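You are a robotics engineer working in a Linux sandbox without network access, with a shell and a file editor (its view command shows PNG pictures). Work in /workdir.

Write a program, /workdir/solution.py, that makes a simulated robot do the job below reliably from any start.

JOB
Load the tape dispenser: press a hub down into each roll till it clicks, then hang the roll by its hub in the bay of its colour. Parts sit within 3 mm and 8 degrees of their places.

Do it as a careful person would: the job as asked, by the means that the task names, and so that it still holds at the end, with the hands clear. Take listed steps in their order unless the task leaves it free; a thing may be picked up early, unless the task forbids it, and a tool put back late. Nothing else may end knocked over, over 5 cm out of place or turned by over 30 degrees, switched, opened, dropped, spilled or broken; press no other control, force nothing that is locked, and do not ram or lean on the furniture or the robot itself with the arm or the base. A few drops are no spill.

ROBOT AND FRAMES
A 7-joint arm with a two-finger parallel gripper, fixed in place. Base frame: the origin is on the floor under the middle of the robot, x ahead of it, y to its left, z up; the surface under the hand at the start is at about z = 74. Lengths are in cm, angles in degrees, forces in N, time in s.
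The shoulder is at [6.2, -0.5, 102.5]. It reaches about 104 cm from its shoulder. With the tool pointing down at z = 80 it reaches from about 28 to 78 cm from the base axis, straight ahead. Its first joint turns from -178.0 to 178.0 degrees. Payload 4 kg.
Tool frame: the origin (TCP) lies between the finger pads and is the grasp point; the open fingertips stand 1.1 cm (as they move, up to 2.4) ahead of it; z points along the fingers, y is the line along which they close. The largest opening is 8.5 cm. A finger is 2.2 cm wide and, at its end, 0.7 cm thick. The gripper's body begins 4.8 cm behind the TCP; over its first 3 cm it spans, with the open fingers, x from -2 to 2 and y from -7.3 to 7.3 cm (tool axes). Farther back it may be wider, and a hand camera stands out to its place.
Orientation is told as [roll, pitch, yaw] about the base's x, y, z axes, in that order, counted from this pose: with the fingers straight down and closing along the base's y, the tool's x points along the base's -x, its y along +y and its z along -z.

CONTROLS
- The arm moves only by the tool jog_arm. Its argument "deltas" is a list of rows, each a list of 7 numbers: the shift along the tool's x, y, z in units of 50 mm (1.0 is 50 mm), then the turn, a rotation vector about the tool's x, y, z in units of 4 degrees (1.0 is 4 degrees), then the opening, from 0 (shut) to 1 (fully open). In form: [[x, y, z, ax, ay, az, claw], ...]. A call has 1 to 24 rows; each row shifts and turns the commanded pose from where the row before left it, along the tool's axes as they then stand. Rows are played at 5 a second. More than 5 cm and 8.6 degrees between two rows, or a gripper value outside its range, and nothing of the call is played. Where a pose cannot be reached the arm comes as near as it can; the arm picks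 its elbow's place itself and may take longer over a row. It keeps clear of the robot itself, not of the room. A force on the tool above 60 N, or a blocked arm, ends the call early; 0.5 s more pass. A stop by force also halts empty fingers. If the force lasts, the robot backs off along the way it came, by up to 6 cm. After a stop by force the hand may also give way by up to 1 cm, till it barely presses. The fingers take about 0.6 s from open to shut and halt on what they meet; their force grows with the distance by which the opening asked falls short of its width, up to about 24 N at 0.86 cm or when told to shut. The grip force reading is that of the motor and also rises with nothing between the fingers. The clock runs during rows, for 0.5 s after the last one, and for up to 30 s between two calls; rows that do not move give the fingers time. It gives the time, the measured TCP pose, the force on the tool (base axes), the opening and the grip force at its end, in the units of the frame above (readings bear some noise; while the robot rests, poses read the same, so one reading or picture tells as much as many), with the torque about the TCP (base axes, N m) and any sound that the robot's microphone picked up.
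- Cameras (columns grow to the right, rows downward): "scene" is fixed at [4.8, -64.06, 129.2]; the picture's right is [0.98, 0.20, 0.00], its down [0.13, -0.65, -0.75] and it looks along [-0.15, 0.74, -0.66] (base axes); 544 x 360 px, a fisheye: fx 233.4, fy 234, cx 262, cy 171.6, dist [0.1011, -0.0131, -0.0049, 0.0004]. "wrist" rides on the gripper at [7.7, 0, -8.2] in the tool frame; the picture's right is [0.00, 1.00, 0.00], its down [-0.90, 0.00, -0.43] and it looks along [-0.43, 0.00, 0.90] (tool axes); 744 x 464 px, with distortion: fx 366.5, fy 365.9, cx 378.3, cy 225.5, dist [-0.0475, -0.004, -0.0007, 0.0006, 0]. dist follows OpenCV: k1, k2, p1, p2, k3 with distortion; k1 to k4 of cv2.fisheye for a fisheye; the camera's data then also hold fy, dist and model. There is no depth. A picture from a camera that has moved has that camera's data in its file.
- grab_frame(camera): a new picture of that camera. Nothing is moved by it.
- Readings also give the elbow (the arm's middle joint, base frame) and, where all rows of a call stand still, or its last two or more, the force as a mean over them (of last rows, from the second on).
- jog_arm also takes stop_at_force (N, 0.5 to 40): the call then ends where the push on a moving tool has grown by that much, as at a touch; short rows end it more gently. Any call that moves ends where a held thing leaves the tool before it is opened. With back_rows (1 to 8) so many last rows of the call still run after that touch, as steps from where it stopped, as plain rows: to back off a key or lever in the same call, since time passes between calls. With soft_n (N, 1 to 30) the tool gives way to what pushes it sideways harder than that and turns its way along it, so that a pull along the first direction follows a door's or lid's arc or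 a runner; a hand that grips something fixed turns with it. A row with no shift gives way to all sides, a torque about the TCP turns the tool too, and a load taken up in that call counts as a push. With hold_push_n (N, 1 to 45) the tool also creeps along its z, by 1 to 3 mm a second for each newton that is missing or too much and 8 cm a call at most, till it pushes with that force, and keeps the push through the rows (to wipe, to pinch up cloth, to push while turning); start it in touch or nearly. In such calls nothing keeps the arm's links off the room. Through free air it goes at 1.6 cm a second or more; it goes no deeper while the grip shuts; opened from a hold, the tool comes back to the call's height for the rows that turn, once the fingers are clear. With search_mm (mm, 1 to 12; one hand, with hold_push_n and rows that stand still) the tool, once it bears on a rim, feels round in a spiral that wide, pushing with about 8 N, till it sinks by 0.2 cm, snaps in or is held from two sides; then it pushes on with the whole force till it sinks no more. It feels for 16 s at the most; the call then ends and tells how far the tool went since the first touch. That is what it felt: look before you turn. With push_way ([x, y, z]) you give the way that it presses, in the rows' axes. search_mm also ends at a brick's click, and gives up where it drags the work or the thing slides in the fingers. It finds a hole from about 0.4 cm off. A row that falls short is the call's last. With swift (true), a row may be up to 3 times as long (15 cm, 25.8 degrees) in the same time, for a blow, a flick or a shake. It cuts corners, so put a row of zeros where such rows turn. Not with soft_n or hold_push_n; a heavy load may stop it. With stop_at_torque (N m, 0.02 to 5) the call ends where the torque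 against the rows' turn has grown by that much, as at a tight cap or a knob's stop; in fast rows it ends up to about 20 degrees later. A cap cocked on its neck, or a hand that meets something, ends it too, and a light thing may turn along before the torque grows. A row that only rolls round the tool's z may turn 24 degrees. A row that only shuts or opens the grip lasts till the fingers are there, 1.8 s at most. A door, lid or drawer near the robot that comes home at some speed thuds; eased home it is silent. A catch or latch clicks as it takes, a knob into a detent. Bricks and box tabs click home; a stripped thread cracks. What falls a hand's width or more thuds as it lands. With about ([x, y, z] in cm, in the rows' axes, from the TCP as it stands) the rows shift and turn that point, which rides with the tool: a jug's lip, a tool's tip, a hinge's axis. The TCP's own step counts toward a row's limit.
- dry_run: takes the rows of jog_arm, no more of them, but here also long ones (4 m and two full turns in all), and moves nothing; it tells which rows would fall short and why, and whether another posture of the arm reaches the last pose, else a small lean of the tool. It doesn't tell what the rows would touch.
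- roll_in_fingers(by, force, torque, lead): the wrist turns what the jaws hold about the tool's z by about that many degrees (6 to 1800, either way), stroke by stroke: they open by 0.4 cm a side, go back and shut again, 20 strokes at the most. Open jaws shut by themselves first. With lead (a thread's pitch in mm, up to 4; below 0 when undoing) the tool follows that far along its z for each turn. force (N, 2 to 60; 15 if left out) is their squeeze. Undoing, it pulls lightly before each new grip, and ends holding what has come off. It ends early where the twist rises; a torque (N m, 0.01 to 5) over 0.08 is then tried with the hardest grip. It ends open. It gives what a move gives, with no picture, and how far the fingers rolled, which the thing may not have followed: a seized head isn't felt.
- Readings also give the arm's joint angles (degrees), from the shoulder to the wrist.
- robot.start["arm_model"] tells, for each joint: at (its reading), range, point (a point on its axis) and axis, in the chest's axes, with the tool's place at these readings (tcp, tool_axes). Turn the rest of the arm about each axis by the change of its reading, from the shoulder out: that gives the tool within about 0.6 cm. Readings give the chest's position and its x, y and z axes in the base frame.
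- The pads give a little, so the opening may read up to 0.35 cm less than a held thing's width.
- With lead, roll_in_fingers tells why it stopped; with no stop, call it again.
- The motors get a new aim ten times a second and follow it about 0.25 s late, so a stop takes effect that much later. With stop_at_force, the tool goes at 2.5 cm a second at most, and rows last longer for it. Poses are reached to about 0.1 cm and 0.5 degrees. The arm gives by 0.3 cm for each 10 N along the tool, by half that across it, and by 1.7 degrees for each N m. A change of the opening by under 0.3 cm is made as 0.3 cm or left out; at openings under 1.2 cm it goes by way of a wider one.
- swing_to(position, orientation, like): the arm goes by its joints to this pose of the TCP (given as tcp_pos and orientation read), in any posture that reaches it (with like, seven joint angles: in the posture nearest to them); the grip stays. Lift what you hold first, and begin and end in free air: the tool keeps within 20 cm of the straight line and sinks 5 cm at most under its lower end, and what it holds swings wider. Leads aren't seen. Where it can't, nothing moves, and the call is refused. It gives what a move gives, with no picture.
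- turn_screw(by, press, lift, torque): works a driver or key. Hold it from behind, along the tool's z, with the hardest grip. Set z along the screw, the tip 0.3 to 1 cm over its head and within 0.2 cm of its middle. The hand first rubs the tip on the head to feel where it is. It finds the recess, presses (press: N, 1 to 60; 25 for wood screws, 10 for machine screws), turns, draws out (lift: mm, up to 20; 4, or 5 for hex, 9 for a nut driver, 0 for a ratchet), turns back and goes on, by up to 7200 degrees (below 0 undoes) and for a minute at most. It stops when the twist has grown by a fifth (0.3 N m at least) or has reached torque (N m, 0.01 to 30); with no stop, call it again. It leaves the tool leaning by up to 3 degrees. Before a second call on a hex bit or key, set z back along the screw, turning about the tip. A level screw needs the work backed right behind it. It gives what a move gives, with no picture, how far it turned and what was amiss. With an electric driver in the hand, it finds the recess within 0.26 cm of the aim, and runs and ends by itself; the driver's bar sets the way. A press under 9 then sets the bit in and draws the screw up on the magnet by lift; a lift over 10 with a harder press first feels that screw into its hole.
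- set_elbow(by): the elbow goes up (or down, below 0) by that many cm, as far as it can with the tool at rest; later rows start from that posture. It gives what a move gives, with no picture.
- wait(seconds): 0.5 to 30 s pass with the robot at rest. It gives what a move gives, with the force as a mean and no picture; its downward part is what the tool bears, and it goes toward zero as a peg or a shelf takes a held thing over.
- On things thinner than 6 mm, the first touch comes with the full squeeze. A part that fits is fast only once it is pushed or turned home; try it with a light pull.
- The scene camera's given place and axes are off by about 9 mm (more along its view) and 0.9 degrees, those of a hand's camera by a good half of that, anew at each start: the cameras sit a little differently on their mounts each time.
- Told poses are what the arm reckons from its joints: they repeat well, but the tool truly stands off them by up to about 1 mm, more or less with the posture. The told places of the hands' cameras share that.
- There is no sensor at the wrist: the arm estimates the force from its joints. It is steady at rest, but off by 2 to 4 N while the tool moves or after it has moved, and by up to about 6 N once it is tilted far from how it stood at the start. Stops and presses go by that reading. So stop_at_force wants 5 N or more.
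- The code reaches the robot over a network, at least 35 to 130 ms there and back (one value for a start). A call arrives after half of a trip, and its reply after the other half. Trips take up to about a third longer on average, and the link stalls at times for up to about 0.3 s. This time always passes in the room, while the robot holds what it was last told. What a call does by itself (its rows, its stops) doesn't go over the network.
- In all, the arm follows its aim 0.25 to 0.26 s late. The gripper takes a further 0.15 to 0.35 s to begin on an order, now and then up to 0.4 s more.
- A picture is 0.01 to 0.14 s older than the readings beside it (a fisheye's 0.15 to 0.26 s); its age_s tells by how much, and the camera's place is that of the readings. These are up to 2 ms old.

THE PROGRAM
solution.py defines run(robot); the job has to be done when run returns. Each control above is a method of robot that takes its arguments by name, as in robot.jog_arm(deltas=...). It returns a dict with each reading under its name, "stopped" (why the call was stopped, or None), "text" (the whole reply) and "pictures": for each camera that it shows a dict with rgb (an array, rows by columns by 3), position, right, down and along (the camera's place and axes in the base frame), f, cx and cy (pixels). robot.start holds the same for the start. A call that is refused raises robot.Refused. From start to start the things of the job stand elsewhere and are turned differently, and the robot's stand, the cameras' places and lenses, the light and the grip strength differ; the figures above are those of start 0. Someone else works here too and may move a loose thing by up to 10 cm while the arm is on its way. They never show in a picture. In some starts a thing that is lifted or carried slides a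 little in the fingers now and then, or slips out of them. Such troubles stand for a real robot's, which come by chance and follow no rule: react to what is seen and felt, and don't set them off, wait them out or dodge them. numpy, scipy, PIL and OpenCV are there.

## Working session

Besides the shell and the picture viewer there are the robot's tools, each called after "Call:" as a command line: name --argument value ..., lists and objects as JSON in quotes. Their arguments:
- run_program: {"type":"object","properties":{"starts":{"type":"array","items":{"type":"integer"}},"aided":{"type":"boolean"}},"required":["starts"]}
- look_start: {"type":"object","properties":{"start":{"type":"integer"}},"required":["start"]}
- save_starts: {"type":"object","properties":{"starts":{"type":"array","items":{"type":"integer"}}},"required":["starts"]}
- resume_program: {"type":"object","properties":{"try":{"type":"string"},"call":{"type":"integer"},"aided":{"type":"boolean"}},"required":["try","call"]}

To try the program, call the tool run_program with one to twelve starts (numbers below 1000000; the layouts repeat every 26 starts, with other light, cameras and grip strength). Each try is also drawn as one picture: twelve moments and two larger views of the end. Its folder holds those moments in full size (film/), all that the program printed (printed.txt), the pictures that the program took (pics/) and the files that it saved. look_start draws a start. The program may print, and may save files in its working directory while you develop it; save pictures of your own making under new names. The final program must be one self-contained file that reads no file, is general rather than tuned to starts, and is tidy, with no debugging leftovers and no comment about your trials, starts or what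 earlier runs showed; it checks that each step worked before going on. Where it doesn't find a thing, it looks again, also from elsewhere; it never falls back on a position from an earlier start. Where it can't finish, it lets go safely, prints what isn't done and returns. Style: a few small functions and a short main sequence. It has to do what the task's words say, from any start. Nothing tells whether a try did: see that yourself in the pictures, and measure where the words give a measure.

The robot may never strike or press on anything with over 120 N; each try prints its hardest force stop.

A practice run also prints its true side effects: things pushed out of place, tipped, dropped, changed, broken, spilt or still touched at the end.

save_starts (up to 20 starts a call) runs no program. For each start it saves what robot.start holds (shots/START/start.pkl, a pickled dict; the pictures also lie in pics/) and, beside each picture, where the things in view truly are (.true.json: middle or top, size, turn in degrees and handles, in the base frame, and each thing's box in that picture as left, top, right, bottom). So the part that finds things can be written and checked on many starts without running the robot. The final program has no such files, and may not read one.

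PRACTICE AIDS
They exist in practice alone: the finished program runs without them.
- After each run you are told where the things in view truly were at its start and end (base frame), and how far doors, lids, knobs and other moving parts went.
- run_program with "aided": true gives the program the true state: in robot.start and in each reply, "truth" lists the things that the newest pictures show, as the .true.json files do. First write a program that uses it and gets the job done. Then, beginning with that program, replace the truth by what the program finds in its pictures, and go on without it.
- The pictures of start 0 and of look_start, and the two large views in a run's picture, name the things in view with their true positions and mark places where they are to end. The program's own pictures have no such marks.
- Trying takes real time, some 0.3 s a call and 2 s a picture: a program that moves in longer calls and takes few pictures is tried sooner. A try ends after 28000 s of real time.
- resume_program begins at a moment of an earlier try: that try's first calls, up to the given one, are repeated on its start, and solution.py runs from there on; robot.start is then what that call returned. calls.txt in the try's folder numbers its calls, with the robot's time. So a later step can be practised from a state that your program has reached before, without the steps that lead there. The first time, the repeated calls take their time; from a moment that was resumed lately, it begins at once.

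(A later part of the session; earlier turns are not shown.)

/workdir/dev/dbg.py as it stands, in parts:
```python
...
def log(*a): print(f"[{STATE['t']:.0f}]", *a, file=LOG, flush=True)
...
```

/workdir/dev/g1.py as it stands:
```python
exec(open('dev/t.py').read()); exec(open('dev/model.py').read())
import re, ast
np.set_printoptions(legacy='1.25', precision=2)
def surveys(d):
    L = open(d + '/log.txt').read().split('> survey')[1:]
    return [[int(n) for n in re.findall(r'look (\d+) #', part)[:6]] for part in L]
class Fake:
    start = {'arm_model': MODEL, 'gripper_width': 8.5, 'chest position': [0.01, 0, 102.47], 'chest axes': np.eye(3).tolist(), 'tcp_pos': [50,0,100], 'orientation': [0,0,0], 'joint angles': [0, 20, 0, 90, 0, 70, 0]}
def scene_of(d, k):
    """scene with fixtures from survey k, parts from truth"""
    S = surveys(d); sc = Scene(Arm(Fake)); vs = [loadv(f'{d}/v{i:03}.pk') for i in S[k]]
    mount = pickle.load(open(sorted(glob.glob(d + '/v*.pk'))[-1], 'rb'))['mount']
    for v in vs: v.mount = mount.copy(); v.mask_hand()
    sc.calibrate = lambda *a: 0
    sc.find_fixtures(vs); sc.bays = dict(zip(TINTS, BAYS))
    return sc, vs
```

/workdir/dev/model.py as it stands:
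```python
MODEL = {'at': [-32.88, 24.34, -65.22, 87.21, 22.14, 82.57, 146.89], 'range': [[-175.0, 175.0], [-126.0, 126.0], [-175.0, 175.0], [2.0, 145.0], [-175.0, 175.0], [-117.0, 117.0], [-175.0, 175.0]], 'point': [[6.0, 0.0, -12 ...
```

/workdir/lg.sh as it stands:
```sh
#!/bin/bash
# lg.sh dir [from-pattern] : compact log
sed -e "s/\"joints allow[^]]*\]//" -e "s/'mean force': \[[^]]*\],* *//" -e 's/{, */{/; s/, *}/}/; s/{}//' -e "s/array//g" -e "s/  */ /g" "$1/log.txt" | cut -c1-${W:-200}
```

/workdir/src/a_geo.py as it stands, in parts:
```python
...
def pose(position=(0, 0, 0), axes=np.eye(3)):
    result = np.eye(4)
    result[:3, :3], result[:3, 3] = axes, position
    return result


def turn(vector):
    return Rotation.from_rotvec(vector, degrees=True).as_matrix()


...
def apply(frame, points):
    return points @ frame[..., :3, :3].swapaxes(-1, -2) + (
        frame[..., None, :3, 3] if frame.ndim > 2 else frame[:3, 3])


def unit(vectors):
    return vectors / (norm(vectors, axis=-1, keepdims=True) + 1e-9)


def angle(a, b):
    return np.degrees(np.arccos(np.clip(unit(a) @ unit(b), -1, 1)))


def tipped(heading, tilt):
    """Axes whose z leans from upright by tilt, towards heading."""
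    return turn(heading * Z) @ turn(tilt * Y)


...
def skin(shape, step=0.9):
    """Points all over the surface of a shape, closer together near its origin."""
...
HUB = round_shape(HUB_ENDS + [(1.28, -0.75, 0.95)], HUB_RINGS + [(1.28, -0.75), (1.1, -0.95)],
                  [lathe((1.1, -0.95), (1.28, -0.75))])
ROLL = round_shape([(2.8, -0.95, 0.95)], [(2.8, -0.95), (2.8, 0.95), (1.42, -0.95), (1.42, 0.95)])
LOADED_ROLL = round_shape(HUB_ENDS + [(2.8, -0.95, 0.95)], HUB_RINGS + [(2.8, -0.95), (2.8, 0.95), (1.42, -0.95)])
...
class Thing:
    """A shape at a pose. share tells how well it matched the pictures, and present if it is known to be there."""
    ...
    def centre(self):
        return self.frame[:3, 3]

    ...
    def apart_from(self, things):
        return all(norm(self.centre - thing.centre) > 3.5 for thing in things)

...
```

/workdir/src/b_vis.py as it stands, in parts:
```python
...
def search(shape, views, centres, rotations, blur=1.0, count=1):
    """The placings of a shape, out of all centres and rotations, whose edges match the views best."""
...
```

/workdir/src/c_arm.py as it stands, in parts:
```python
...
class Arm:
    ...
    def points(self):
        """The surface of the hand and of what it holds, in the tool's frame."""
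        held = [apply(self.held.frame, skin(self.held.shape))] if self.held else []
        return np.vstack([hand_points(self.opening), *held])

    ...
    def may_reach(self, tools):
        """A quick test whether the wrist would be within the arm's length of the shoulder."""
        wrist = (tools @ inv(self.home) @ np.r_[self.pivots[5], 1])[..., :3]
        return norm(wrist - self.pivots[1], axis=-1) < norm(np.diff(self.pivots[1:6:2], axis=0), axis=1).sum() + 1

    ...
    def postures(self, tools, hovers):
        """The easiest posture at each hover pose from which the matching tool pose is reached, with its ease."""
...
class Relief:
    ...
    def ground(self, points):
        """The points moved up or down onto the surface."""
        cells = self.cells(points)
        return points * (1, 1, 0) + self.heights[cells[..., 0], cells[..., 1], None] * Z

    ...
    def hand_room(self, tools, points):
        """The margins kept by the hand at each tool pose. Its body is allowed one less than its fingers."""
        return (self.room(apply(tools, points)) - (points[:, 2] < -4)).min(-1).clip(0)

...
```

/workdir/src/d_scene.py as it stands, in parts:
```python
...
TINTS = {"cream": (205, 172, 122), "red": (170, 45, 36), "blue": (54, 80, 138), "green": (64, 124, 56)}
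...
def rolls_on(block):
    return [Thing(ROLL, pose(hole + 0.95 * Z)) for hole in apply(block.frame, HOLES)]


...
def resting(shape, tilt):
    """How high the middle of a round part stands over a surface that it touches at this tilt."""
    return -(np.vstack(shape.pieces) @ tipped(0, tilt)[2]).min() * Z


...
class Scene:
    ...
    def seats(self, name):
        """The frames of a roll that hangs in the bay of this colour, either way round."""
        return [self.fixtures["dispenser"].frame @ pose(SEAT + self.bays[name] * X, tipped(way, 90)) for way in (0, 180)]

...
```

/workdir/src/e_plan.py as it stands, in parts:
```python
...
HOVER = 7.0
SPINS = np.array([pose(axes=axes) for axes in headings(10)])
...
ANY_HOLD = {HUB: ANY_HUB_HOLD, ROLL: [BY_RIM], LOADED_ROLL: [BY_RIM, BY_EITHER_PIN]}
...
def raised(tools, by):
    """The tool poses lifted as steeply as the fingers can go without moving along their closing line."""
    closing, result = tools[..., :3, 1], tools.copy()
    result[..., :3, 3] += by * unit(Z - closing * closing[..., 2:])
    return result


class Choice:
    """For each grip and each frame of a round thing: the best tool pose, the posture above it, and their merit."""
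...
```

```bash
cd /workdir && for s in 171 178; do echo == $s; W=200 ./lg.sh runs/025_start$s | grep -v " off " | grep -B9 -m1 "not in the fingers"; done
```

```text
== 171
[232] #94 jog 8 12 [52.64, -15.36, 80.86] F [2.3, -0.8, -0.1] w 4.29 
[237] #95 jog 22 8 [52.66, -15.32, 77.59] F [2.6, 0.7, -1.2] w 4.29 
[237] < lower -0.14
[239] #96 jog 2 [52.66, -15.32, 77.59] F [2.5, 0.8, -1.3] w 3.04 
[241] #97 jog 9 [52.66, -15.29, 84.75] F [2.7, -0.5, -1.3] w 3.04 
[241] > set_down
[241] > deliver
[241] carry [ 53. -15. 85.] [68. 32. 88.] min [ 53. -15. 85.] max [68. 32. 89.] 4 0.0s
[246] #99 swi 0 [56.91, -2.45, 87.09] F [1.9, 0.1, -0.7] w 1.98 {'stopped': 'the held thing left the tool; the commanded pose is now the measured one'}
[246] SETBACK the thing is not in the fingers
== 178
[445] #190 jog 8 12 [76.63, -24.4, 81.26] F [1.5, 1.2, -1.5] w 4.08 
[451] #191 jog 22 8 [76.77, -24.76, 78.2] F [0.0, 1.7, -1.8] w 4.08 
[451] < lower 0.13
[452] #192 jog 2 [76.77, -24.75, 78.19] F [0.1, 1.7, -1.6] w 3.05 
[455] #193 jog 9 [76.78, -24.79, 85.13] F [1.8, 0.9, -4.3] w 3.05 
[455] > set_down
[455] > deliver
[455] carry [ 77. -25. 85.] [72. -9. 85.] min [ 72. -25. 85.] max [77. -9. 85.] 4 0.0s
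[462] #196 swi 0 [73.5, -13.38, 85.17] F [-1.3, -1.2, -3.0] w 1.99 {'stopped': 'the held thing left the tool; the commanded pose is now the measured one'}
[462] SETBACK the thing is not in the fingers
```

```bash
cd /workdir && W=220 ./lg.sh runs/025_start174 | sed -n '/^\[568\] > transfer/,/^\[659\] > transfer/p' | head -60; ls runs/025_start174 | head -5; ls runs/025_start174/film; cat dev/m.py
```

```text
[568] > transfer
[568] move w3.1 merit 3.6 lean 100 [53.92 3.23 75.98]
[568] move w2.6 merit 2.2 lean 90 [53.92 3.23 75.98]
[568] > take
[577] #230 jog 2 [57.56, 30.15, 88.18] F [1.4, 0.5, -1.1] w 4.07 
[581] look 55 #232 [-22. 60. 1. 44. -7. 73. 10.]
[581] fit HUB view 55 share 0.71 [ 69.72 -22.24 76.29] [ 0.97 -0.23 -0.09] moved [-0.03 0.01 0. ] 0.0 ('err', ([0.02, 0.06, 0.09]))
[581] > lower
[583] #233 jog 8 12 [71.11, -23.02, 81.24] F [0.0, -0.2, 1.4] w 4.07 {'heard': 'thud'}
[583] off [-0.01 0.01 0.03] 0.2
[588] #234 jog 22 8 [71.23, -22.83, 78.11] F [1.1, 1.3, -1.5] w 4.07 
[588] off [ 0.05 -0.06 0.09] 0.2
[588] < lower 0.09
[590] #235 jog 2 [71.23, -22.82, 78.11] F [1.0, 1.4, -1.4] w 1.96 
[591] #236 jog 2 [71.23, -22.82, 78.11] F [1.1, 1.3, -1.5] w 4.07 
[591] SETBACK the fingers did not close on the part
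[591] > back_off
[593] #237 jog 7 [71.03, -23.39, 85.16] F [0.6, 0.3, -1.6] w 4.07 
[593] off [-0.01 -0.04 0.16] 0.2
[593] > survey
[595] #238 jog 2 [71.04, -23.37, 85.15] F [0.8, 0.5, -1.3] w 8.51 
[598] look 56 #240 [-28. 18. -0. 89. -12. 54. 34.]
[602] look 57 #242 [ 11. 13. -1. 96. 6. 50. -15.]
[604] look 58 #244 [ 42. 30. 0. 71. 16. 64. -47.]
[607] look 59 #246 [ 40. 28. 1. 84. 33. 43. -58.]
[610] look 60 #248 [ 8. 16. 0. 101. 10. 28. -16.]
[614] look 61 #250 [-28. 22. 0. 93. -27. 36. 46.]
[639] #251 jog 2 [63.39, -20.59, 103.21] F [1.1, 1.1, -1.2] w 8.51 
[642] look 62 #253 [-22. 59. 0. 50. -4. 50. 11.]
[651] look 63 #257 [-40. 59. -45. 90. -70. -28. 95.]
[659] look 64 #261 [ -7. 46. 0. 71. 5. 31. -10.]
[659] fit HUB view 64 share 0.73 [ 82.93 -20.2 76.02] [ 0.99 -0.02 0.16] moved [ 0.06 0.01 -0.06] 1.7 ('err', ([ 0.03, -0. , 0.02]))
[659] fit HUB view 64 share 0.51 [ 82.93 -20.21 76.03] [-0.98 0.03 -0.2 ] moved [-0.01 -0.01 0.02] 2.6 ('err', ([ 0.03, -0.01, 0.03]))
[659] survey {'roll block': ([62.3, 25.6], 0.94), 'mat': ([72.9, 3.0], 0.77), 'leaflet': ([78.3, 3.0], 0.85), 'hub block': ([61.9, -18.9], 0.97), 'dispenser': ([65.5, 2.2], 0.73)}
[659] survey {'cream': ([66.8, 30.2, 77.2], 0, 0.89, True), 'red': ([57.6, 30.2, 77.2], 0, 0.93, True), 'blue': ([66.8, 21.1, 77.2], 0, 0.94, True), 'green': ([57.7, 21.0, 77.2], 0, 0.88, True)}
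[659] survey [([82.9, -20.2, 76.0], 80, 0.73)]
[659] > transfer
calls.txt
f012_10.jpg
f012_9.jpg
f015_11.jpg
f015_12.jpg
00_0s.png
01_54s.png
02_138s.png
03_241s.png
04_396s.png
05_639s.png
06_1009s.png
07_1314s.png
08_1631s.png
09_2017s.png
10_2498s.png
11_2982s.png
import sys, glob, cv2, numpy as np
d = sys.argv[1]; ims = []
for a in sys.argv[2:]:
    if ':' in a: d, a = 'runs/' + a.split(':')[0], a.split(':')[1]
    v, _, k = a.partition('.')
    f = sorted(glob.glob(f'{d}/f{int(v):03}_*.jpg'), key=lambda f: int(f.split('_')[-1][:-4]))[int(k or 0)]
    im = cv2.imread(f); m = (im[..., 0] > 150) & (im[..., 2] > 150) & (im[..., 1] < im[..., 2] - 70) & (im[..., 1] < im[..., 0] - 70)
    ys, xs = np.nonzero(m); c = (int(np.median(xs)), int(np.median(ys))) if len(xs) else (372, 280); r = 100
    im = cv2.copyMakeBorder(im, r, r, r, r, 0)[c[1]:c[1] + 2 * r, c[0]:c[0] + 2 * r]
    im = cv2.resize(im, None, fx=1.6, fy=1.6, interpolation=cv2.INTER_CUBIC); cv2.putText(im, d[-3:] + ' ' + a, (4, 16), 0, .5, (0, 255, 255), 1); ims.append(im)
n = 4; ims += [0 * ims[0]] * (-len(ims) % n)
cv2.imwrite('/tmp/o.jpg', np.vstack([np.hstack(ims[i:i + n]) for i in range(0, len(ims), n)]))
```

```bash
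cd /workdir && for d in runs/0{08,14,16,17,19,23,24,25}_*; do [ -f $d/log.txt ] || continue; awk -v d=$d '/> take/{n++} /left the tool/{print d, "take", n, $0}' $d/log.txt | cut -c1-130; done; echo; grep -l "thud" runs/0*/log.txt | tr '\n' ' '; echo; W=200 ./lg.sh runs/025_start174 | grep -v " off " | grep -B12 -m1 "not in the fingers"
```

```text
runs/014_start130 take 7 [703]   #279 jog 9  [62.5, 30.07, 83.12] F [0.2, -0.3, -2.0] w 1.56 {'stopped': 'stopped in row 5: the he
runs/014_start133 take 5 [511]   #195 jog 9  [55.17, 34.54, 83.1] F [0.0, 1.2, -1.4] w 1.04 {'stopped': 'stopped in row 5: the hel
runs/014_start133 take 6 [591]   #230 jog 9  [55.1, 25.34, 82.41] F [-0.8, 0.8, -1.4] w 1.48 {'stopped': 'stopped in row 4: the he
runs/014_start134 take 9 [595]   #244 jog 8  [74.46, 8.94, 86.79] F [1.8, 0.5, -1.0] w 4.53 {'stopped': 'stopped in row 6: the hel
runs/014_start135 take 4 [390]   #147 jog 9  [62.71, 33.91, 82.55] F [-1.2, -0.1, -1.1] w 1.04 {'stopped': 'stopped in row 4: the 
runs/014_start136 take 7 [554]   #231 swi 0  [64.31, -17.63, 102.84] F [-0.6, 0.5, -0.4] w 4.54 {'stopped': 'the held thing left t
runs/019_start150 take 3 [263]   #107 swi 0  [51.42, 1.03, 88.98] F [1.2, -0.7, -4.2] w 2.04 {'stopped': 'the held thing left the 
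runs/019_start150 take 11 [704]   #308 jog 9  [64.37, 28.59, 84.44] F [2.1, -0.6, 2.9] w 4.52 {'stopped': 'stopped in row 8: the h
runs/023_start154 take 3 [429]   #164 jog 9  [77.83, -5.55, 84.89] F [-0.7, -0.8, -2.8] w 1.52 {'stopped': 'stopped in row 9: the 
runs/024_start163 take 1 [212]   #71 swi 0  [58.06, 1.3, 84.91] F [-0.4, -2.0, 0.5] w 1.52 {'stopped': 'the held thing left the to
runs/024_start168 take 2 [261]   #103 jog 1  [59.95, -6.88, 81.31] F [0.7, -1.0, 2.8] w 0.0 {'stopped': 'stopped in row 1: the hel
runs/025_start171 take 2 [246]   #99 swi 0  [56.91, -2.45, 87.09] F [1.9, 0.1, -0.7] w 1.98 {'stopped': 'the held thing left the t
runs/025_start174 take 9 [786]   #304 jog 9  [66.72, 21.54, 82.3] F [1.0, -0.8, -1.2] w 4.51 {'stopped': 'stopped in row 5: the he
runs/025_start178 take 5 [462]   #196 swi 0  [73.5, -13.38, 85.17] F [-1.3, -1.2, -3.0] w 1.99 {'stopped': 'the held thing left th

runs/012_start129/log.txt runs/014_start136/log.txt runs/019_start150/log.txt runs/023_start153/log.txt runs/023_start155/log.txt runs/023_start158/log.txt runs/025_start174/log.txt runs/025_start175/log.txt 
[762] > transfer
[762] move w5.6 merit 3.2 lean -40 [65.2 5.48 78.78]
[762] > take
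[770] #297 jog 2 [79.95, -11.22, 90.91] F [-0.6, 2.0, -2.4] w 7.0 
[776] look 75 #300 [36. 71. -1. 31. 36. 97. 62.]
[776] fit LOADED_ROLL view 75 share 0.89 [66.79 21. 77.17] [-0. 0. 1.] moved [-0.03 -0.06 0. ] 0.0 ('err', ([-0.01, -0. , 0.07]))
[776] > lower
[778] #301 jog 8 12 [66.74, 21.57, 81.94] F [1.5, 0.3, 1.3] w 7.0 
[783] #302 jog 22 8 [66.72, 21.54, 78.89] F [1.2, 1.2, 0.7] w 7.0 
[783] < lower 0.06
[785] #303 jog 2 [66.72, 21.55, 78.9] F [0.7, 1.1, 0.8] w 5.48 
[786] #304 jog 9 [66.72, 21.54, 82.3] F [1.0, -0.8, -1.2] w 4.51 {'stopped': 'stopped in row 5: the held thing left the tool; the commanded pose is now the measured one'}
[786] SETBACK the thing is not in the fingers
```

View /workdir/runs/025_start174/film/05_639s.png

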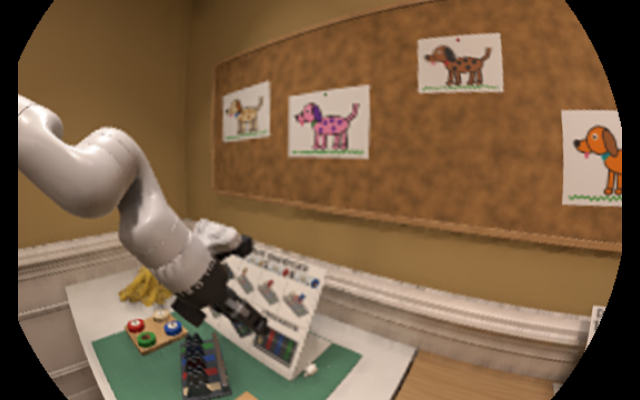

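```bash
cd /workdir && cat dev/t.py | head -30; cat dev/g2.py 2>/dev/null | head -40; for s in 025_start178 023_start154; do echo == $s; W=260 ./lg.sh runs/$s | grep -E "SETBACK|survey \{'cream|move w|DROP" | tail -22 | cut -c1-260; done
```

```text
import pickle, glob, time, sys
exec(''.join(open(f).read() for f in sorted(glob.glob('/workdir/src/*.py'))))
np.set_printoptions(suppress=True, linewidth=200, precision=3)
def load(f, mount):
    d = pickle.load(open(f, 'rb'))
    tool = pose(d['tcp'], Rotation.from_euler('xyz', d['ori'], degrees=True).as_matrix() @ DOWN)
    v = View(d, [Thing(finger_shape(round(d.get('width', 8.5), 1)), tool)], mount); v.truth = d.get('truth'); return v
def visible_edges(t, v, others):
    p, q = t.edges(v.eye); s = visible(p, t, v, others); return p[s], q[s]
def draw(v, things, others=(), k=1, mask=True, gamma=1):
    im = (255 * (v.image.clip(0, 255) / 255) ** gamma).astype(np.uint8)[..., ::-1].copy()
    if mask: im[(v.free - cv2.erode(v.free, np.ones((3, 3), np.uint8))) > 0] = (255, 255, 0)
    im = cv2.resize(im, None, fx=k, fy=k, interpolation=cv2.INTER_CUBIC)
    for t in things:
        for p in v.project(visible_edges(t, v, others)[0]):
            cv2.circle(im, tuple(np.round(((p + .5) * k - .5) * 16).astype(int)), 10, (255, 0, 255), -1, cv2.LINE_AA, 4)
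    return im
def crop(v, t, im, k, r=70):
    c = (v.project(t.centre) * k).astype(int); r = int(r * k)
    return cv2.copyMakeBorder(im, r + 999, r + 999, r + 999, r + 999, 0)[c[1] + 999:c[1] + 999 + 2 * r, c[0] + 999:c[0] + 999 + 2 * r]
def tile(ims, cols):
    ims = list(ims) + [0 * ims[0]] * (-len(ims) % cols)
    return np.vstack([np.hstack(ims[i:i + cols]) for i in range(0, len(ims), cols)])
def loadv(f, mount=None):
    d = pickle.load(open(f, 'rb')); d['rgb'] = cv2.imdecode(d['rgb'], 1)
    tool = pose(d['tcp'], Rotation.from_euler('xyz', d['ori'], degrees=True).as_matrix() @ DOWN)
    v = View(d, [Thing(finger_shape(round(d.get('width', 8.5), 1)), tool)], d['mount'] if mount is None else mount); v.truth = d.get('truth'); return v
exec(open('dev/g1.py').read())
for d in sorted(glob.glob('runs/019_start*') + glob.glob('runs/023_start*'))[int(sys.argv[1])::2]:
    for k in (0, -1):
        if '144' in d and k == 0: continue
        sc, vs = scene_of(d, k); chart = Chart(vs, sc.fixtures.values(), 1.8); T = {t['name']: t for v in vs for t in v.truth}
        socks = [Thing(LOADED_ROLL if k else ROLL, f) for f in sc.holes()[::2]] + [Thing(LOADED_ROLL, sc.seats(n)[0]) for n in TINTS]
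        real = {s: i for s in socks for i, n in enumerate(TINTS) if n + ' tape roll' in T and norm(s.centre - T[n + ' tape roll']['centre']) < 1}
        G = {s: tint_gaps(tint(s, vs, [*sc.things, *real]) * chart.balance) for s in socks}
        print(d[-3:], k, 'real', np.array([G[s][i] for s, i in sorted(real.items(), key=lambda a: a[1])]), 'empty', ' '.join(f'{list(TINTS)[G[s].argmin()][0]}{G[s].min():.2f}' for s in socks if s not in real), flush=True)
== 025_start178
[1148] survey {'cream': ([75.6, 2.7, 78.8], 90, 0.84, True), 'red': ([71.7, 7.8, 78.4], 86, 0.82, True), 'blue': ([65.0, 5.1, 79.1], 96, 0.81, True), 'green': ([59.7, 6.3, 78.8], 89, 0.81, True)}
[1188] survey {'cream': ([75.6, 2.7, 78.8], 90, 0.79, True), 'red': ([71.7, 7.9, 78.4], 85, 0.83, True), 'blue': ([65.0, 5.1, 79.1], 96, 0.84, True), 'green': ([59.7, 6.3, 78.8], 89, 0.81, True)}
[1227] survey {'cream': ([75.6, 2.7, 78.8], 90, 0.86, True), 'red': ([71.7, 7.8, 78.4], 86, 0.84, True), 'blue': ([65.0, 5.1, 79.1], 96, 0.83, True), 'green': ([59.7, 6.3, 78.8], 89, 0.79, True)}
[1267] survey {'cream': ([75.6, 2.7, 78.8], 90, 0.76, True), 'red': ([71.7, 7.8, 78.4], 86, 0.82, True), 'blue': ([65.0, 5.1, 79.1], 96, 0.81, True), 'green': ([59.7, 6.3, 78.8], 89, 0.79, True)}
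[1308] survey {'cream': ([75.6, 2.7, 78.8], 90, 0.82, True), 'red': ([71.7, 7.9, 78.4], 85, 0.83, True), 'blue': ([65.0, 5.1, 79.0], 96, 0.81, True), 'green': ([59.7, 6.3, 78.8], 89, 0.81, True)}
[1350] survey {'cream': ([75.6, 2.7, 78.8], 90, 0.81, True), 'red': ([71.7, 7.9, 78.4], 85, 0.84, True), 'blue': ([65.0, 5.1, 79.0], 96, 0.82, True), 'green': ([59.7, 6.3, 78.8], 89, 0.82, True)}
[1391] survey {'cream': ([75.6, 2.7, 78.8], 90, 0.82, True), 'red': ([71.7, 7.9, 78.4], 85, 0.84, True), 'blue': ([65.0, 5.1, 79.1], 96, 0.81, True), 'green': ([59.7, 6.3, 78.8], 89, 0.82, True)}
[1435] survey {'cream': ([75.6, 2.7, 78.8], 90, 0.84, True), 'red': ([71.7, 7.8, 78.4], 85, 0.83, True), 'blue': ([65.0, 5.1, 79.0], 97, 0.81, True), 'green': ([59.7, 6.3, 78.8], 90, 0.82, True)}
[1480] survey {'cream': ([75.6, 2.7, 78.8], 89, 0.84, True), 'red': ([71.7, 7.9, 78.4], 86, 0.84, True), 'blue': ([65.0, 5.1, 79.1], 96, 0.8, True), 'green': ([59.7, 6.3, 78.8], 89, 0.82, True)}
[1521] survey {'cream': ([75.6, 2.7, 78.8], 90, 0.83, True), 'red': ([71.7, 7.8, 78.4], 86, 0.81, True), 'blue': ([65.0, 5.1, 79.1], 96, 0.8, True), 'green': ([59.7, 6.3, 78.8], 89, 0.8, True)}
[1562] survey {'cream': ([75.6, 2.7, 78.8], 90, 0.79, True), 'red': ([71.7, 7.9, 78.4], 86, 0.84, True), 'blue': ([65.0, 5.1, 79.1], 96, 0.84, True), 'green': ([59.7, 6.3, 78.8], 89, 0.8, True)}
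[1601] survey {'cream': ([75.6, 2.7, 78.8], 90, 0.87, True), 'red': ([71.7, 7.9, 78.4], 86, 0.84, True), 'blue': ([65.0, 5.1, 79.1], 97, 0.81, True), 'green': ([59.7, 6.3, 78.8], 89, 0.79, True)}
[1642] survey {'cream': ([75.6, 2.7, 78.8], 90, 0.83, True), 'red': ([71.7, 7.8, 78.4], 86, 0.81, True), 'blue': ([65.0, 5.1, 79.0], 96, 0.85, True), 'green': ([59.7, 6.3, 78.8], 89, 0.8, True)}
[1684] survey {'cream': ([75.6, 2.7, 78.8], 90, 0.79, True), 'red': ([71.7, 7.9, 78.4], 85, 0.84, True), 'blue': ([65.0, 5.1, 79.1], 96, 0.83, True), 'green': ([59.7, 6.3, 78.8], 89, 0.81, True)}
[1724] survey {'cream': ([75.6, 2.7, 78.8], 90, 0.81, True), 'red': ([71.7, 7.8, 78.4], 86, 0.83, True), 'blue': ([65.0, 5.1, 79.0], 96, 0.81, True), 'green': ([59.7, 6.3, 78.8], 89, 0.8, True)}
[1766] survey {'cream': ([75.6, 2.7, 78.8], 90, 0.81, True), 'red': ([71.7, 7.9, 78.4], 85, 0.83, True), 'blue': ([65.0, 5.1, 79.1], 96, 0.8, True), 'green': ([59.7, 6.3, 78.8], 89, 0.78, True)}
[1808] survey {'cream': ([75.6, 2.7, 78.8], 90, 0.85, True), 'red': ([71.7, 7.9, 78.4], 85, 0.86, True), 'blue': ([65.0, 5.1, 79.0], 97, 0.82, True), 'green': ([59.7, 6.3, 78.8], 90, 0.81, True)}
[1850] survey {'cream': ([75.6, 2.7, 78.8], 90, 0.79, True), 'red': ([71.7, 7.9, 78.4], 85, 0.85, True), 'blue': ([65.0, 5.1, 79.1], 96, 0.78, True), 'green': ([59.7, 6.3, 78.8], 89, 0.8, True)}
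[1889] survey {'cream': ([75.6, 2.7, 78.8], 90, 0.84, True), 'red': ([71.7, 7.9, 78.4], 86, 0.85, True), 'blue': ([65.0, 5.1, 79.1], 96, 0.83, True), 'green': ([59.7, 6.3, 78.8], 89, 0.77, True)}
[1929] survey {'cream': ([75.6, 2.7, 78.8], 90, 0.86, True), 'red': ([71.7, 7.8, 78.4], 85, 0.79, True), 'blue': ([65.0, 5.1, 79.0], 96, 0.8, True), 'green': ([59.7, 6.3, 78.8], 89, 0.81, True)}
[1969] survey {'cream': ([75.6, 2.7, 78.8], 90, 0.81, True), 'red': ([71.7, 7.9, 78.4], 86, 0.83, True), 'blue': ([65.0, 5.1, 79.1], 96, 0.8, True), 'green': ([59.7, 6.3, 78.8], 89, 0.8, True)}
[2010] survey {'cream': ([75.6, 2.7, 78.8], 90, 0.8, True), 'red': ([71.7, 7.9, 78.4], 85, 0.84, True), 'blue': ([65.0, 5.1, 79.0], 96, 0.82, True), 'green': ([59.7, 6.3, 78.8], 89, 0.82, True)}
== 023_start154
[1248] survey {'cream': ([76.3, 18.3, 78.8], 90, 0.74, True), 'red': ([75.7, 12.8, 78.7], 92, 0.73, True), 'blue': ([75.2, 7.4, 78.7], 91, 0.74, True), 'green': ([84.7, 12.9, 76.8], 152, 0.76, True)}
[1290] survey {'cream': ([76.3, 18.3, 78.8], 89, 0.77, True), 'red': ([75.7, 12.8, 78.8], 92, 0.76, True), 'blue': ([75.2, 7.4, 78.8], 91, 0.74, True), 'green': ([84.7, 12.9, 76.8], 27, 0.76, True)}
[1331] survey {'cream': ([76.3, 18.3, 78.8], 90, 0.77, True), 'red': ([75.7, 12.8, 78.7], 92, 0.77, True), 'blue': ([75.2, 7.4, 78.8], 91, 0.73, True), 'green': ([84.7, 12.9, 76.8], 152, 0.75, True)}
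[1376] survey {'cream': ([76.3, 18.3, 78.8], 90, 0.8, True), 'red': ([75.7, 12.8, 78.8], 91, 0.71, True), 'blue': ([75.2, 7.4, 78.7], 92, 0.77, True), 'green': ([84.7, 12.9, 76.8], 27, 0.74, True)}
[1418] survey {'cream': ([76.3, 18.3, 78.8], 90, 0.77, True), 'red': ([75.7, 12.8, 78.8], 91, 0.74, True), 'blue': ([75.2, 7.4, 78.8], 92, 0.76, True), 'green': ([84.7, 12.9, 76.8], 27, 0.76, True)}
[1461] survey {'cream': ([76.3, 18.3, 78.8], 90, 0.77, True), 'red': ([75.7, 12.8, 78.7], 90, 0.78, True), 'blue': ([75.2, 7.4, 78.8], 91, 0.76, True), 'green': ([84.7, 12.9, 76.8], 27, 0.76, True)}
[1504] survey {'cream': ([76.3, 18.3, 78.8], 90, 0.82, True), 'red': ([75.7, 12.8, 78.8], 90, 0.78, True), 'blue': ([75.2, 7.4, 78.8], 91, 0.8, True), 'green': ([84.7, 12.9, 76.8], 152, 0.76, True)}
[1545] survey {'cream': ([76.3, 18.3, 78.8], 90, 0.79, True), 'red': ([75.7, 12.8, 78.7], 91, 0.78, True), 'blue': ([75.2, 7.4, 78.8], 91, 0.8, True), 'green': ([84.7, 12.9, 76.8], 27, 0.75, True)}
[1587] survey {'cream': ([76.3, 18.3, 78.8], 90, 0.81, True), 'red': ([75.7, 12.8, 78.8], 90, 0.8, True), 'blue': ([75.3, 7.4, 78.8], 91, 0.81, True), 'green': ([84.7, 12.9, 76.7], 152, 0.76, True)}
[1631] survey {'cream': ([76.4, 18.3, 78.7], 90, 0.75, True), 'red': ([75.8, 12.8, 78.7], 91, 0.76, True), 'blue': ([75.2, 7.4, 78.8], 91, 0.74, True), 'green': ([84.7, 12.9, 76.8], 27, 0.76, True)}
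[1675] survey {'cream': ([76.3, 18.3, 78.8], 90, 0.76, True), 'red': ([75.8, 12.8, 78.7], 91, 0.76, True), 'blue': ([75.2, 7.4, 78.7], 91, 0.75, True), 'green': ([84.7, 12.9, 76.8], 27, 0.74, True)}
[1718] survey {'cream': ([76.3, 18.3, 78.7], 90, 0.77, True), 'red': ([75.8, 12.8, 78.7], 91, 0.8, True), 'blue': ([75.2, 7.4, 78.8], 91, 0.77, True), 'green': ([84.7, 12.9, 76.8], 27, 0.74, True)}
[1760] survey {'cream': ([76.4, 18.3, 78.7], 90, 0.82, True), 'red': ([75.7, 12.8, 78.7], 91, 0.8, True), 'blue': ([75.2, 7.4, 78.8], 91, 0.81, True), 'green': ([84.7, 12.9, 76.8], 27, 0.74, True)}
[1803] survey {'cream': ([76.4, 18.3, 78.7], 90, 0.78, True), 'red': ([75.8, 12.8, 78.7], 91, 0.83, True), 'blue': ([75.2, 7.4, 78.7], 90, 0.78, True), 'green': ([84.7, 12.9, 76.8], 27, 0.75, True)}
[1845] survey {'cream': ([76.3, 18.3, 78.8], 89, 0.74, True), 'red': ([75.8, 12.8, 78.8], 92, 0.72, True), 'blue': ([75.2, 7.4, 78.8], 92, 0.73, True), 'green': ([84.7, 12.9, 76.8], 27, 0.75, True)}
[1891] survey {'cream': ([76.4, 18.3, 78.7], 90, 0.78, True), 'red': ([75.8, 12.8, 78.7], 92, 0.74, True), 'blue': ([75.2, 7.4, 78.7], 91, 0.76, True), 'green': ([84.7, 12.9, 76.8], 27, 0.75, True)}
[1933] survey {'cream': ([76.3, 18.3, 78.8], 90, 0.77, True), 'red': ([75.8, 12.8, 78.7], 91, 0.79, True), 'blue': ([75.2, 7.4, 78.8], 91, 0.77, True), 'green': ([84.7, 12.9, 76.8], 27, 0.75, True)}
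[1978] survey {'cream': ([76.3, 18.3, 78.8], 89, 0.77, True), 'red': ([75.8, 12.8, 78.7], 91, 0.77, True), 'blue': ([75.2, 7.4, 78.8], 90, 0.8, True), 'green': ([84.7, 12.9, 76.8], 27, 0.77, True)}
[2022] survey {'cream': ([76.4, 18.3, 78.8], 90, 0.75, True), 'red': ([75.8, 12.8, 78.7], 91, 0.71, True), 'blue': ([75.3, 7.4, 78.7], 91, 0.73, True), 'green': ([84.7, 12.9, 76.8], 27, 0.75, True)}
[2067] survey {'cream': ([76.4, 18.3, 78.8], 90, 0.79, True), 'red': ([75.8, 12.8, 78.7], 91, 0.75, True), 'blue': ([75.2, 7.4, 78.8], 91, 0.76, True), 'green': ([84.7, 12.9, 76.8], 27, 0.75, True)}
[2112] survey {'cream': ([76.4, 18.3, 78.7], 89, 0.76, True), 'red': ([75.7, 12.8, 78.7], 90, 0.81, True), 'blue': ([75.2, 7.4, 78.8], 91, 0.78, True), 'green': ([84.7, 12.9, 76.8], 152, 0.76, True)}
[2156] survey {'cream': ([76.3, 18.3, 78.8], 90, 0.76, True), 'red': ([75.8, 12.8, 78.7], 91, 0.78, True), 'blue': ([75.2, 7.4, 78.7], 91, 0.75, True), 'green': ([84.7, 12.9, 76.8], 27, 0.75, True)}
```

```bash
cd /workdir && cat > dev/g5.py <<'EOF'
exec(open('dev/g1.py').read())
def last_parts(d, sc):
    L = [l for l in open(d + '/log.txt') if ' fit ' in l]
    vec = lambda s: np.array(s.split(), float)
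    out = []
    for l in L[::-1][:400]:
        m = re.search(r'fit (HUB|LOADED_ROLL|ROLL) view \d+ share ([\d.]+) \[([^]]*)\] \[([^]]*)\]', l)
        if m and float(m[2]) > 0.68:
            ax = unit(vec(m[4])); t = Thing(globals()[m[1]], pose(vec(m[3]), turn(unit(np.cross(Z, ax)) * angle(Z, ax))))
            if t.apart_from(out): out.append(t)
    return out
def diagnose(sc, part, handling, maxtilt=0.45):
    relief = sc.relief(part)
    tools = (part.frame @ SPINS[None] @ inv(handling.grips)[:, None]).reshape(-1, 4, 4)
    down = tools[:, 2, 2] < -0.1; lev = abs(tools[:, 2, 1]) < maxtilt; reach = sc.arm.may_reach(tools)
    t = tools[down & lev]
    room = np.array([relief.hand_room(np.array([x, raised(x, 2)]), handling.points).min() for x in t])
    tips = np.array([relief.hand_room(np.array([x]), handling.points[handling.points[:, 2] > -1]).min() for x in t])
    ok = np.isfinite(sc.arm.postures(t, raised(t, HOVER))[1])
    print(f'  w{handling.width} tilt<{maxtilt}: cand {len(t)} tips {(tips > 0).sum()} room {(room > 0).sum()} reach {ok.sum()} both {((room > 0) & ok).sum()} best room {room[ok].max() if ok.any() else None}')
if __name__ == '__main__':
  for d, where in (('runs/025_start174', (82.9, -20.2)), ('runs/025_start178', (71.7, 7.8)), ('runs/023_start154', (84.7, 12.9))):
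    sc, vs = scene_of(d, -1); parts = last_parts(d, sc)
    T = {t['name']: t for v in vs for t in v.truth}
    part = min(parts, key=lambda t: norm(t.centre[:2] - where))
    if '174' in d: part = Thing(HUB, pose((82.93, -20.2, 76.02), tipped(-1, 81)))
    for n in TINTS:
        t = T.get(n + ' tape roll')
        if t and norm(np.array(t['centre']) - part.centre) > 2:
            seat = [s for k in TINTS for s in sc.seats(k) if norm(s[:3, 3] - t['centre']) < 1]
            sc.rolls[n] = Thing(LOADED_ROLL, seat[0] if seat else pose(t['centre']))
    print(d, part.centre, part.axis, 'leaflet', sc.fixtures['leaflet'].centre, 'disp', sc.fixtures['dispenser'].centre, apply(inv(sc.fixtures['dispenser'].frame), part.centre))
    for h in ANY_HOLD[part.shape]:
        for mt in (0.45, 0.8): diagnose(sc, part, h, mt)
EOF
python dev/g5.py
```

```text
runs/025_start174 [ 82.93 -20.2   76.02] [ 0.99 -0.02  0.16] leaflet [78.32  3.01 74.6 ] disp [65.48  2.28 74.62] [-11.39 -26.08   1.4 ]
  w3.1 tilt<0.45: cand 180 tips 0 room 0 reach 80 both 0 best room 0
  w3.1 tilt<0.8: cand 396 tips 0 room 0 reach 155 both 0 best room 0
  w2.6 tilt<0.45: cand 115 tips 0 room 0 reach 60 both 0 best room 0
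  w2.6 tilt<0.8: cand 253 tips 0 room 0 reach 115 both 0 best room 0
  w0.8 tilt<0.45: cand 30 tips 7 room 0 reach 13 both 0 best room 0
  w0.8 tilt<0.8: cand 66 tips 16 room 9 reach 21 both 0 best room 0
  w4.5 tilt<0.45: cand 102 tips 36 room 19 reach 12 both 0 best room 0
  w4.5 tilt<0.8: cand 102 tips 36 room 19 reach 12 both 0 best room 0
runs/025_start178 [71.67  7.85 78.41] [-0.22 -0.97 -0.07] leaflet [84.73  1.44 74.6 ] disp [68.02  6.25 74.6 ] [-3.22 -2.36  3.81]
  w5.6 tilt<0.45: cand 90 tips 0 room 0 reach 58 both 0 best room 0
  w5.6 tilt<0.8: cand 198 tips 0 room 0 reach 108 both 0 best room 0
  w0.8 tilt<0.45: cand 54 tips 0 room 0 reach 25 both 0 best room 0
  w0.8 tilt<0.8: cand 114 tips 0 room 0 reach 43 both 0 best room 0
runs/023_start154 [84.7  12.91 76.78] [ 0.4   0.22 -0.89] leaflet [86.63  8.46 74.6 ] disp [73.65 10.3  74.61] [-3.58 10.77  2.17]
  w5.6 tilt<0.45: cand 268 tips 153 room 23 reach 115 both 0 best room 0
  w5.6 tilt<0.8: cand 303 tips 155 room 23 reach 135 both 0 best room 0
  w0.8 tilt<0.45: cand 192 tips 192 room 151 reach 146 both 105 best room 4
  w0.8 tilt<0.8: cand 216 tips 216 room 167 reach 166 both 117 best room 4
```

```bash
cd /workdir && grep SETBACK runs/0{14,16,17,19,23,24,25}_*/log.txt | grep -v -E "injected|not in the fingers" | sed 's/log.txt:\[[0-9]*\] SETBACK//; s/runs.//' | sort | uniq -c | cut -c1-120
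```

```text
      1 014_start130/ a hub did not click
     15 014_start130/ the part could not be set down
      3 014_start131/ a hub did not click
      3 014_start131/ the part could not be set down
      1 014_start132/ the part could not be set down
     16 014_start133/ the part could not be set down
     16 014_start135/ the part could not be set down
      2 014_start136/ the part could not be set down
      1 014_start137/ the fingers did not close on the part
     15 014_start137/ the part could not be set down
      1 016_start130/ a hub did not click
      3 016_start131/ a hub did not click
      1 016_start138/ a hub did not click
      1 016_start140/ a hub did not click
      1 016_start140/ a thing is not where it should be
      1 017_start131/ a thing is not where it should be
      1 017_start138/ a hub does not stand straight in its roll
      2 017_start138/ a thing is not where it should be
      1 017_start138/ the fingers did not close on the part
      1 019_start142/ a thing is not where it should be
      1 019_start144/ a thing is not where it should be
      2 019_start144/ the roll block was not found
      1 019_start146/ a thing is not where it should be
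      1 019_start148/ a part could not be put in its place
      1 019_start148/ a thing is not where it should be
      1 019_start150/ a thing is not where it should be
      1 019_start152/ the fingers did not close on the part
      1 023_start155/ the fingers did not close on the part
      1 023_start156/ the fingers met something
      1 025_start174/ the fingers did not close on the part
      1 025_start175/ no place to look from was in reach
```

```bash
cd /workdir && for s in 019_start142 019_start146 023_start155 023_start156 017_start138; do echo == $s; W=190 ./lg.sh runs/$s | grep -E "SETBACK|survey \[|DROP|> take|> press_home" | head -14 | cut -c1-190 | awk '/> take|> press_home/{printf "%s ", $3; next} {print}'; done
```

```text
== 019_start142
[123] survey [([76.2, -22.0, 76.0], 80, 0.84), ([58.9, -20.6, 76.0], 80, 0.87), ([74.2, -31.9, 75.4], 80, 0.73), ([66.2, -30.4, 76.0], 80, 0.83)]
take press_home take take press_home take take press_home take take take [620] SETBACK a thing is not where it should be
[685] survey [([57.2, -7.1, 76.0], 80, 0.84)]
== 019_start146
[139] survey [([52.1, -23.1, 76.1], 80, 0.82), ([62.8, -14.3, 76.1], 77, 0.81), ([54.0, -29.8, 76.0], 81, 0.85), ([65.2, -35.5, 75.4], 85, 0.75)]
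take press_home take take press_home take press_home take take press_home take take take == 023_start155
[144] survey [([68.1, -14.9, 76.1], 80, 0.85), ([65.4, -5.2, 76.1], 80, 0.88), ([54.8, -0.5, 76.1], 76, 0.82), ([68.6, -22.8, 75.4], 80, 0.78)]
take [173] DROP HUB [73. 12. 86.]
[175] SETBACK injected
[273] survey [([65.4, -5.3, 76.0], 80, 0.86), ([54.8, -0.6, 76.1], 76, 0.82), ([68.6, 13.7, 76.7], 141, 0.77), ([68.6, -22.8, 75.4], 80, 0.78)]
take [312] DROP HUB [57. 4. 85.]
[313] SETBACK injected
[419] survey [([62.5, 0.7, 76.1], 80, 0.86), ([54.6, -0.5, 76.1], 77, 0.83), ([68.6, -22.8, 75.4], 80, 0.8), ([68.6, 13.8, 76.6], 141, 0.78)]
take take press_home take take == 023_start156
[129] survey [([78.2, -10.6, 76.0], 81, 0.85), ([59.5, -14.5, 76.0], 80, 0.88), ([78.9, 0.6, 76.0], 80, 0.85), ([63.4, -1.7, 76.3], 94, 0.84)]
take take press_home take press_home take [388] DROP HUB [67. -2. 86.]
[389] SETBACK injected
[452] survey [([60.3, -4.3, 75.9], 80, 0.88), ([71.7, 1.7, 76.2], 54, 0.88)]
take [484] DROP HUB [71. 5. 87.]
[485] SETBACK injected
[545] survey [([71.3, 0.9, 76.1], 62, 0.78)]
== 017_start138
[54] survey [([46.4, -11.1, 76.0], 77, 0.77), ([62.7, -8.8, 77.3], 0, 0.76), ([46.5, -5.5, 76.0], 80, 0.75), ([62.2, -15.4, 77.3], 0, 0.75)]
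take press_home take press_home take press_home [355] SETBACK a hub does not stand straight in its roll
[377] survey [([62.2, -15.4, 77.3], 0, 0.74), ([67.5, 36.6, 77.4], 0, 0.59), ([65.7, 52.4, 75.2], 79, 0.39)]
press_home [408] SETBACK the fingers did not close on the part
[431] survey [([62.2, -15.3, 77.3], 0, 0.72), ([67.8, 36.7, 78.3], 141, 0.45)]
take press_home 
```

```bash
cd /workdir && cat > dev/g6.py <<'EOF'
exec(open('dev/g1.py').read())
rng = np.random.default_rng(int(sys.argv[1]))
tot = {}
for d in sorted(glob.glob('runs/024_start*') + glob.glob('runs/025_start*'))[int(sys.argv[1])::2]:
    sc, vs = scene_of(d, 0)
    hubs = [np.array(h[0]) for h in ast.literal_eval(re.search(r'survey (\[\(.*)', open(d + '/log.txt').read())[1])]
    sc.rolls = dict(zip(TINTS, rolls_on(sc.fixtures['roll block'])))
    relief = sc.relief(); bad = []
    for shape, n in ((HUB, 24), (LOADED_ROLL, 8)):
        k = 0
        while k < n:
            base = hubs[rng.integers(4)] if shape is HUB else list(sc.rolls.values())[rng.integers(4)].centre
            p = base + rng.uniform(5, 12) * turn(rng.uniform(0, 360) * Z)[0]; tilt = 81 if shape is HUB else 28
            t = Thing(shape, pose(relief.ground(p) + resting(shape, tilt), tipped(rng.uniform(0, 360), tilt)))
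            pts = apply(t.frame, skin(shape))
            if (pts - relief.ground(pts))[:, 2].min() < -0.15 or relief.ground(p)[2] > 76.3: continue
            k += 1
            m = max(Choice(sc.arm, relief, [t.frame], h.grips, h.points).merit.max() for h in ANY_HOLD[shape])
            key = 'hub' if shape is HUB else 'roll'; tot.setdefault(key, []).append(m > -99)
            if m < -99: bad.append((key, t.centre.round(0).tolist(), 'mat', apply(inv(sc.fixtures['mat'].frame), t.centre)[:2].round(0).tolist()))
    print(d[-3:], bad, flush=True)
print({k: (len(v), np.mean(v)) for k, v in tot.items()})
EOF
(timeout 550 python dev/g6.py 0 > /tmp/a0 2>&1 &) ; timeout 550 python dev/g6.py 1 > /tmp/a1 2>&1; sleep 5; cat /tmp/a0 /tmp/a1 | cut -c1-300
```

```text
159 []
161 []
163 []
165 []
167 []
169 []
171 []
173 []
175 []
177 [('roll', [72.0, 52.0, 76.0], 'mat', [-3.0, 39.0])]
{'hub': (240, 1.0), 'roll': (80, 0.9875)}
160 [('hub', [88.0, -22.0, 76.0], 'mat', [11.0, -24.0])]
162 []
164 []
166 []
168 []
170 []
172 []
174 []
176 []
178 []
{'hub': (240, 0.9958333333333333), 'roll': (80, 1.0)}
```

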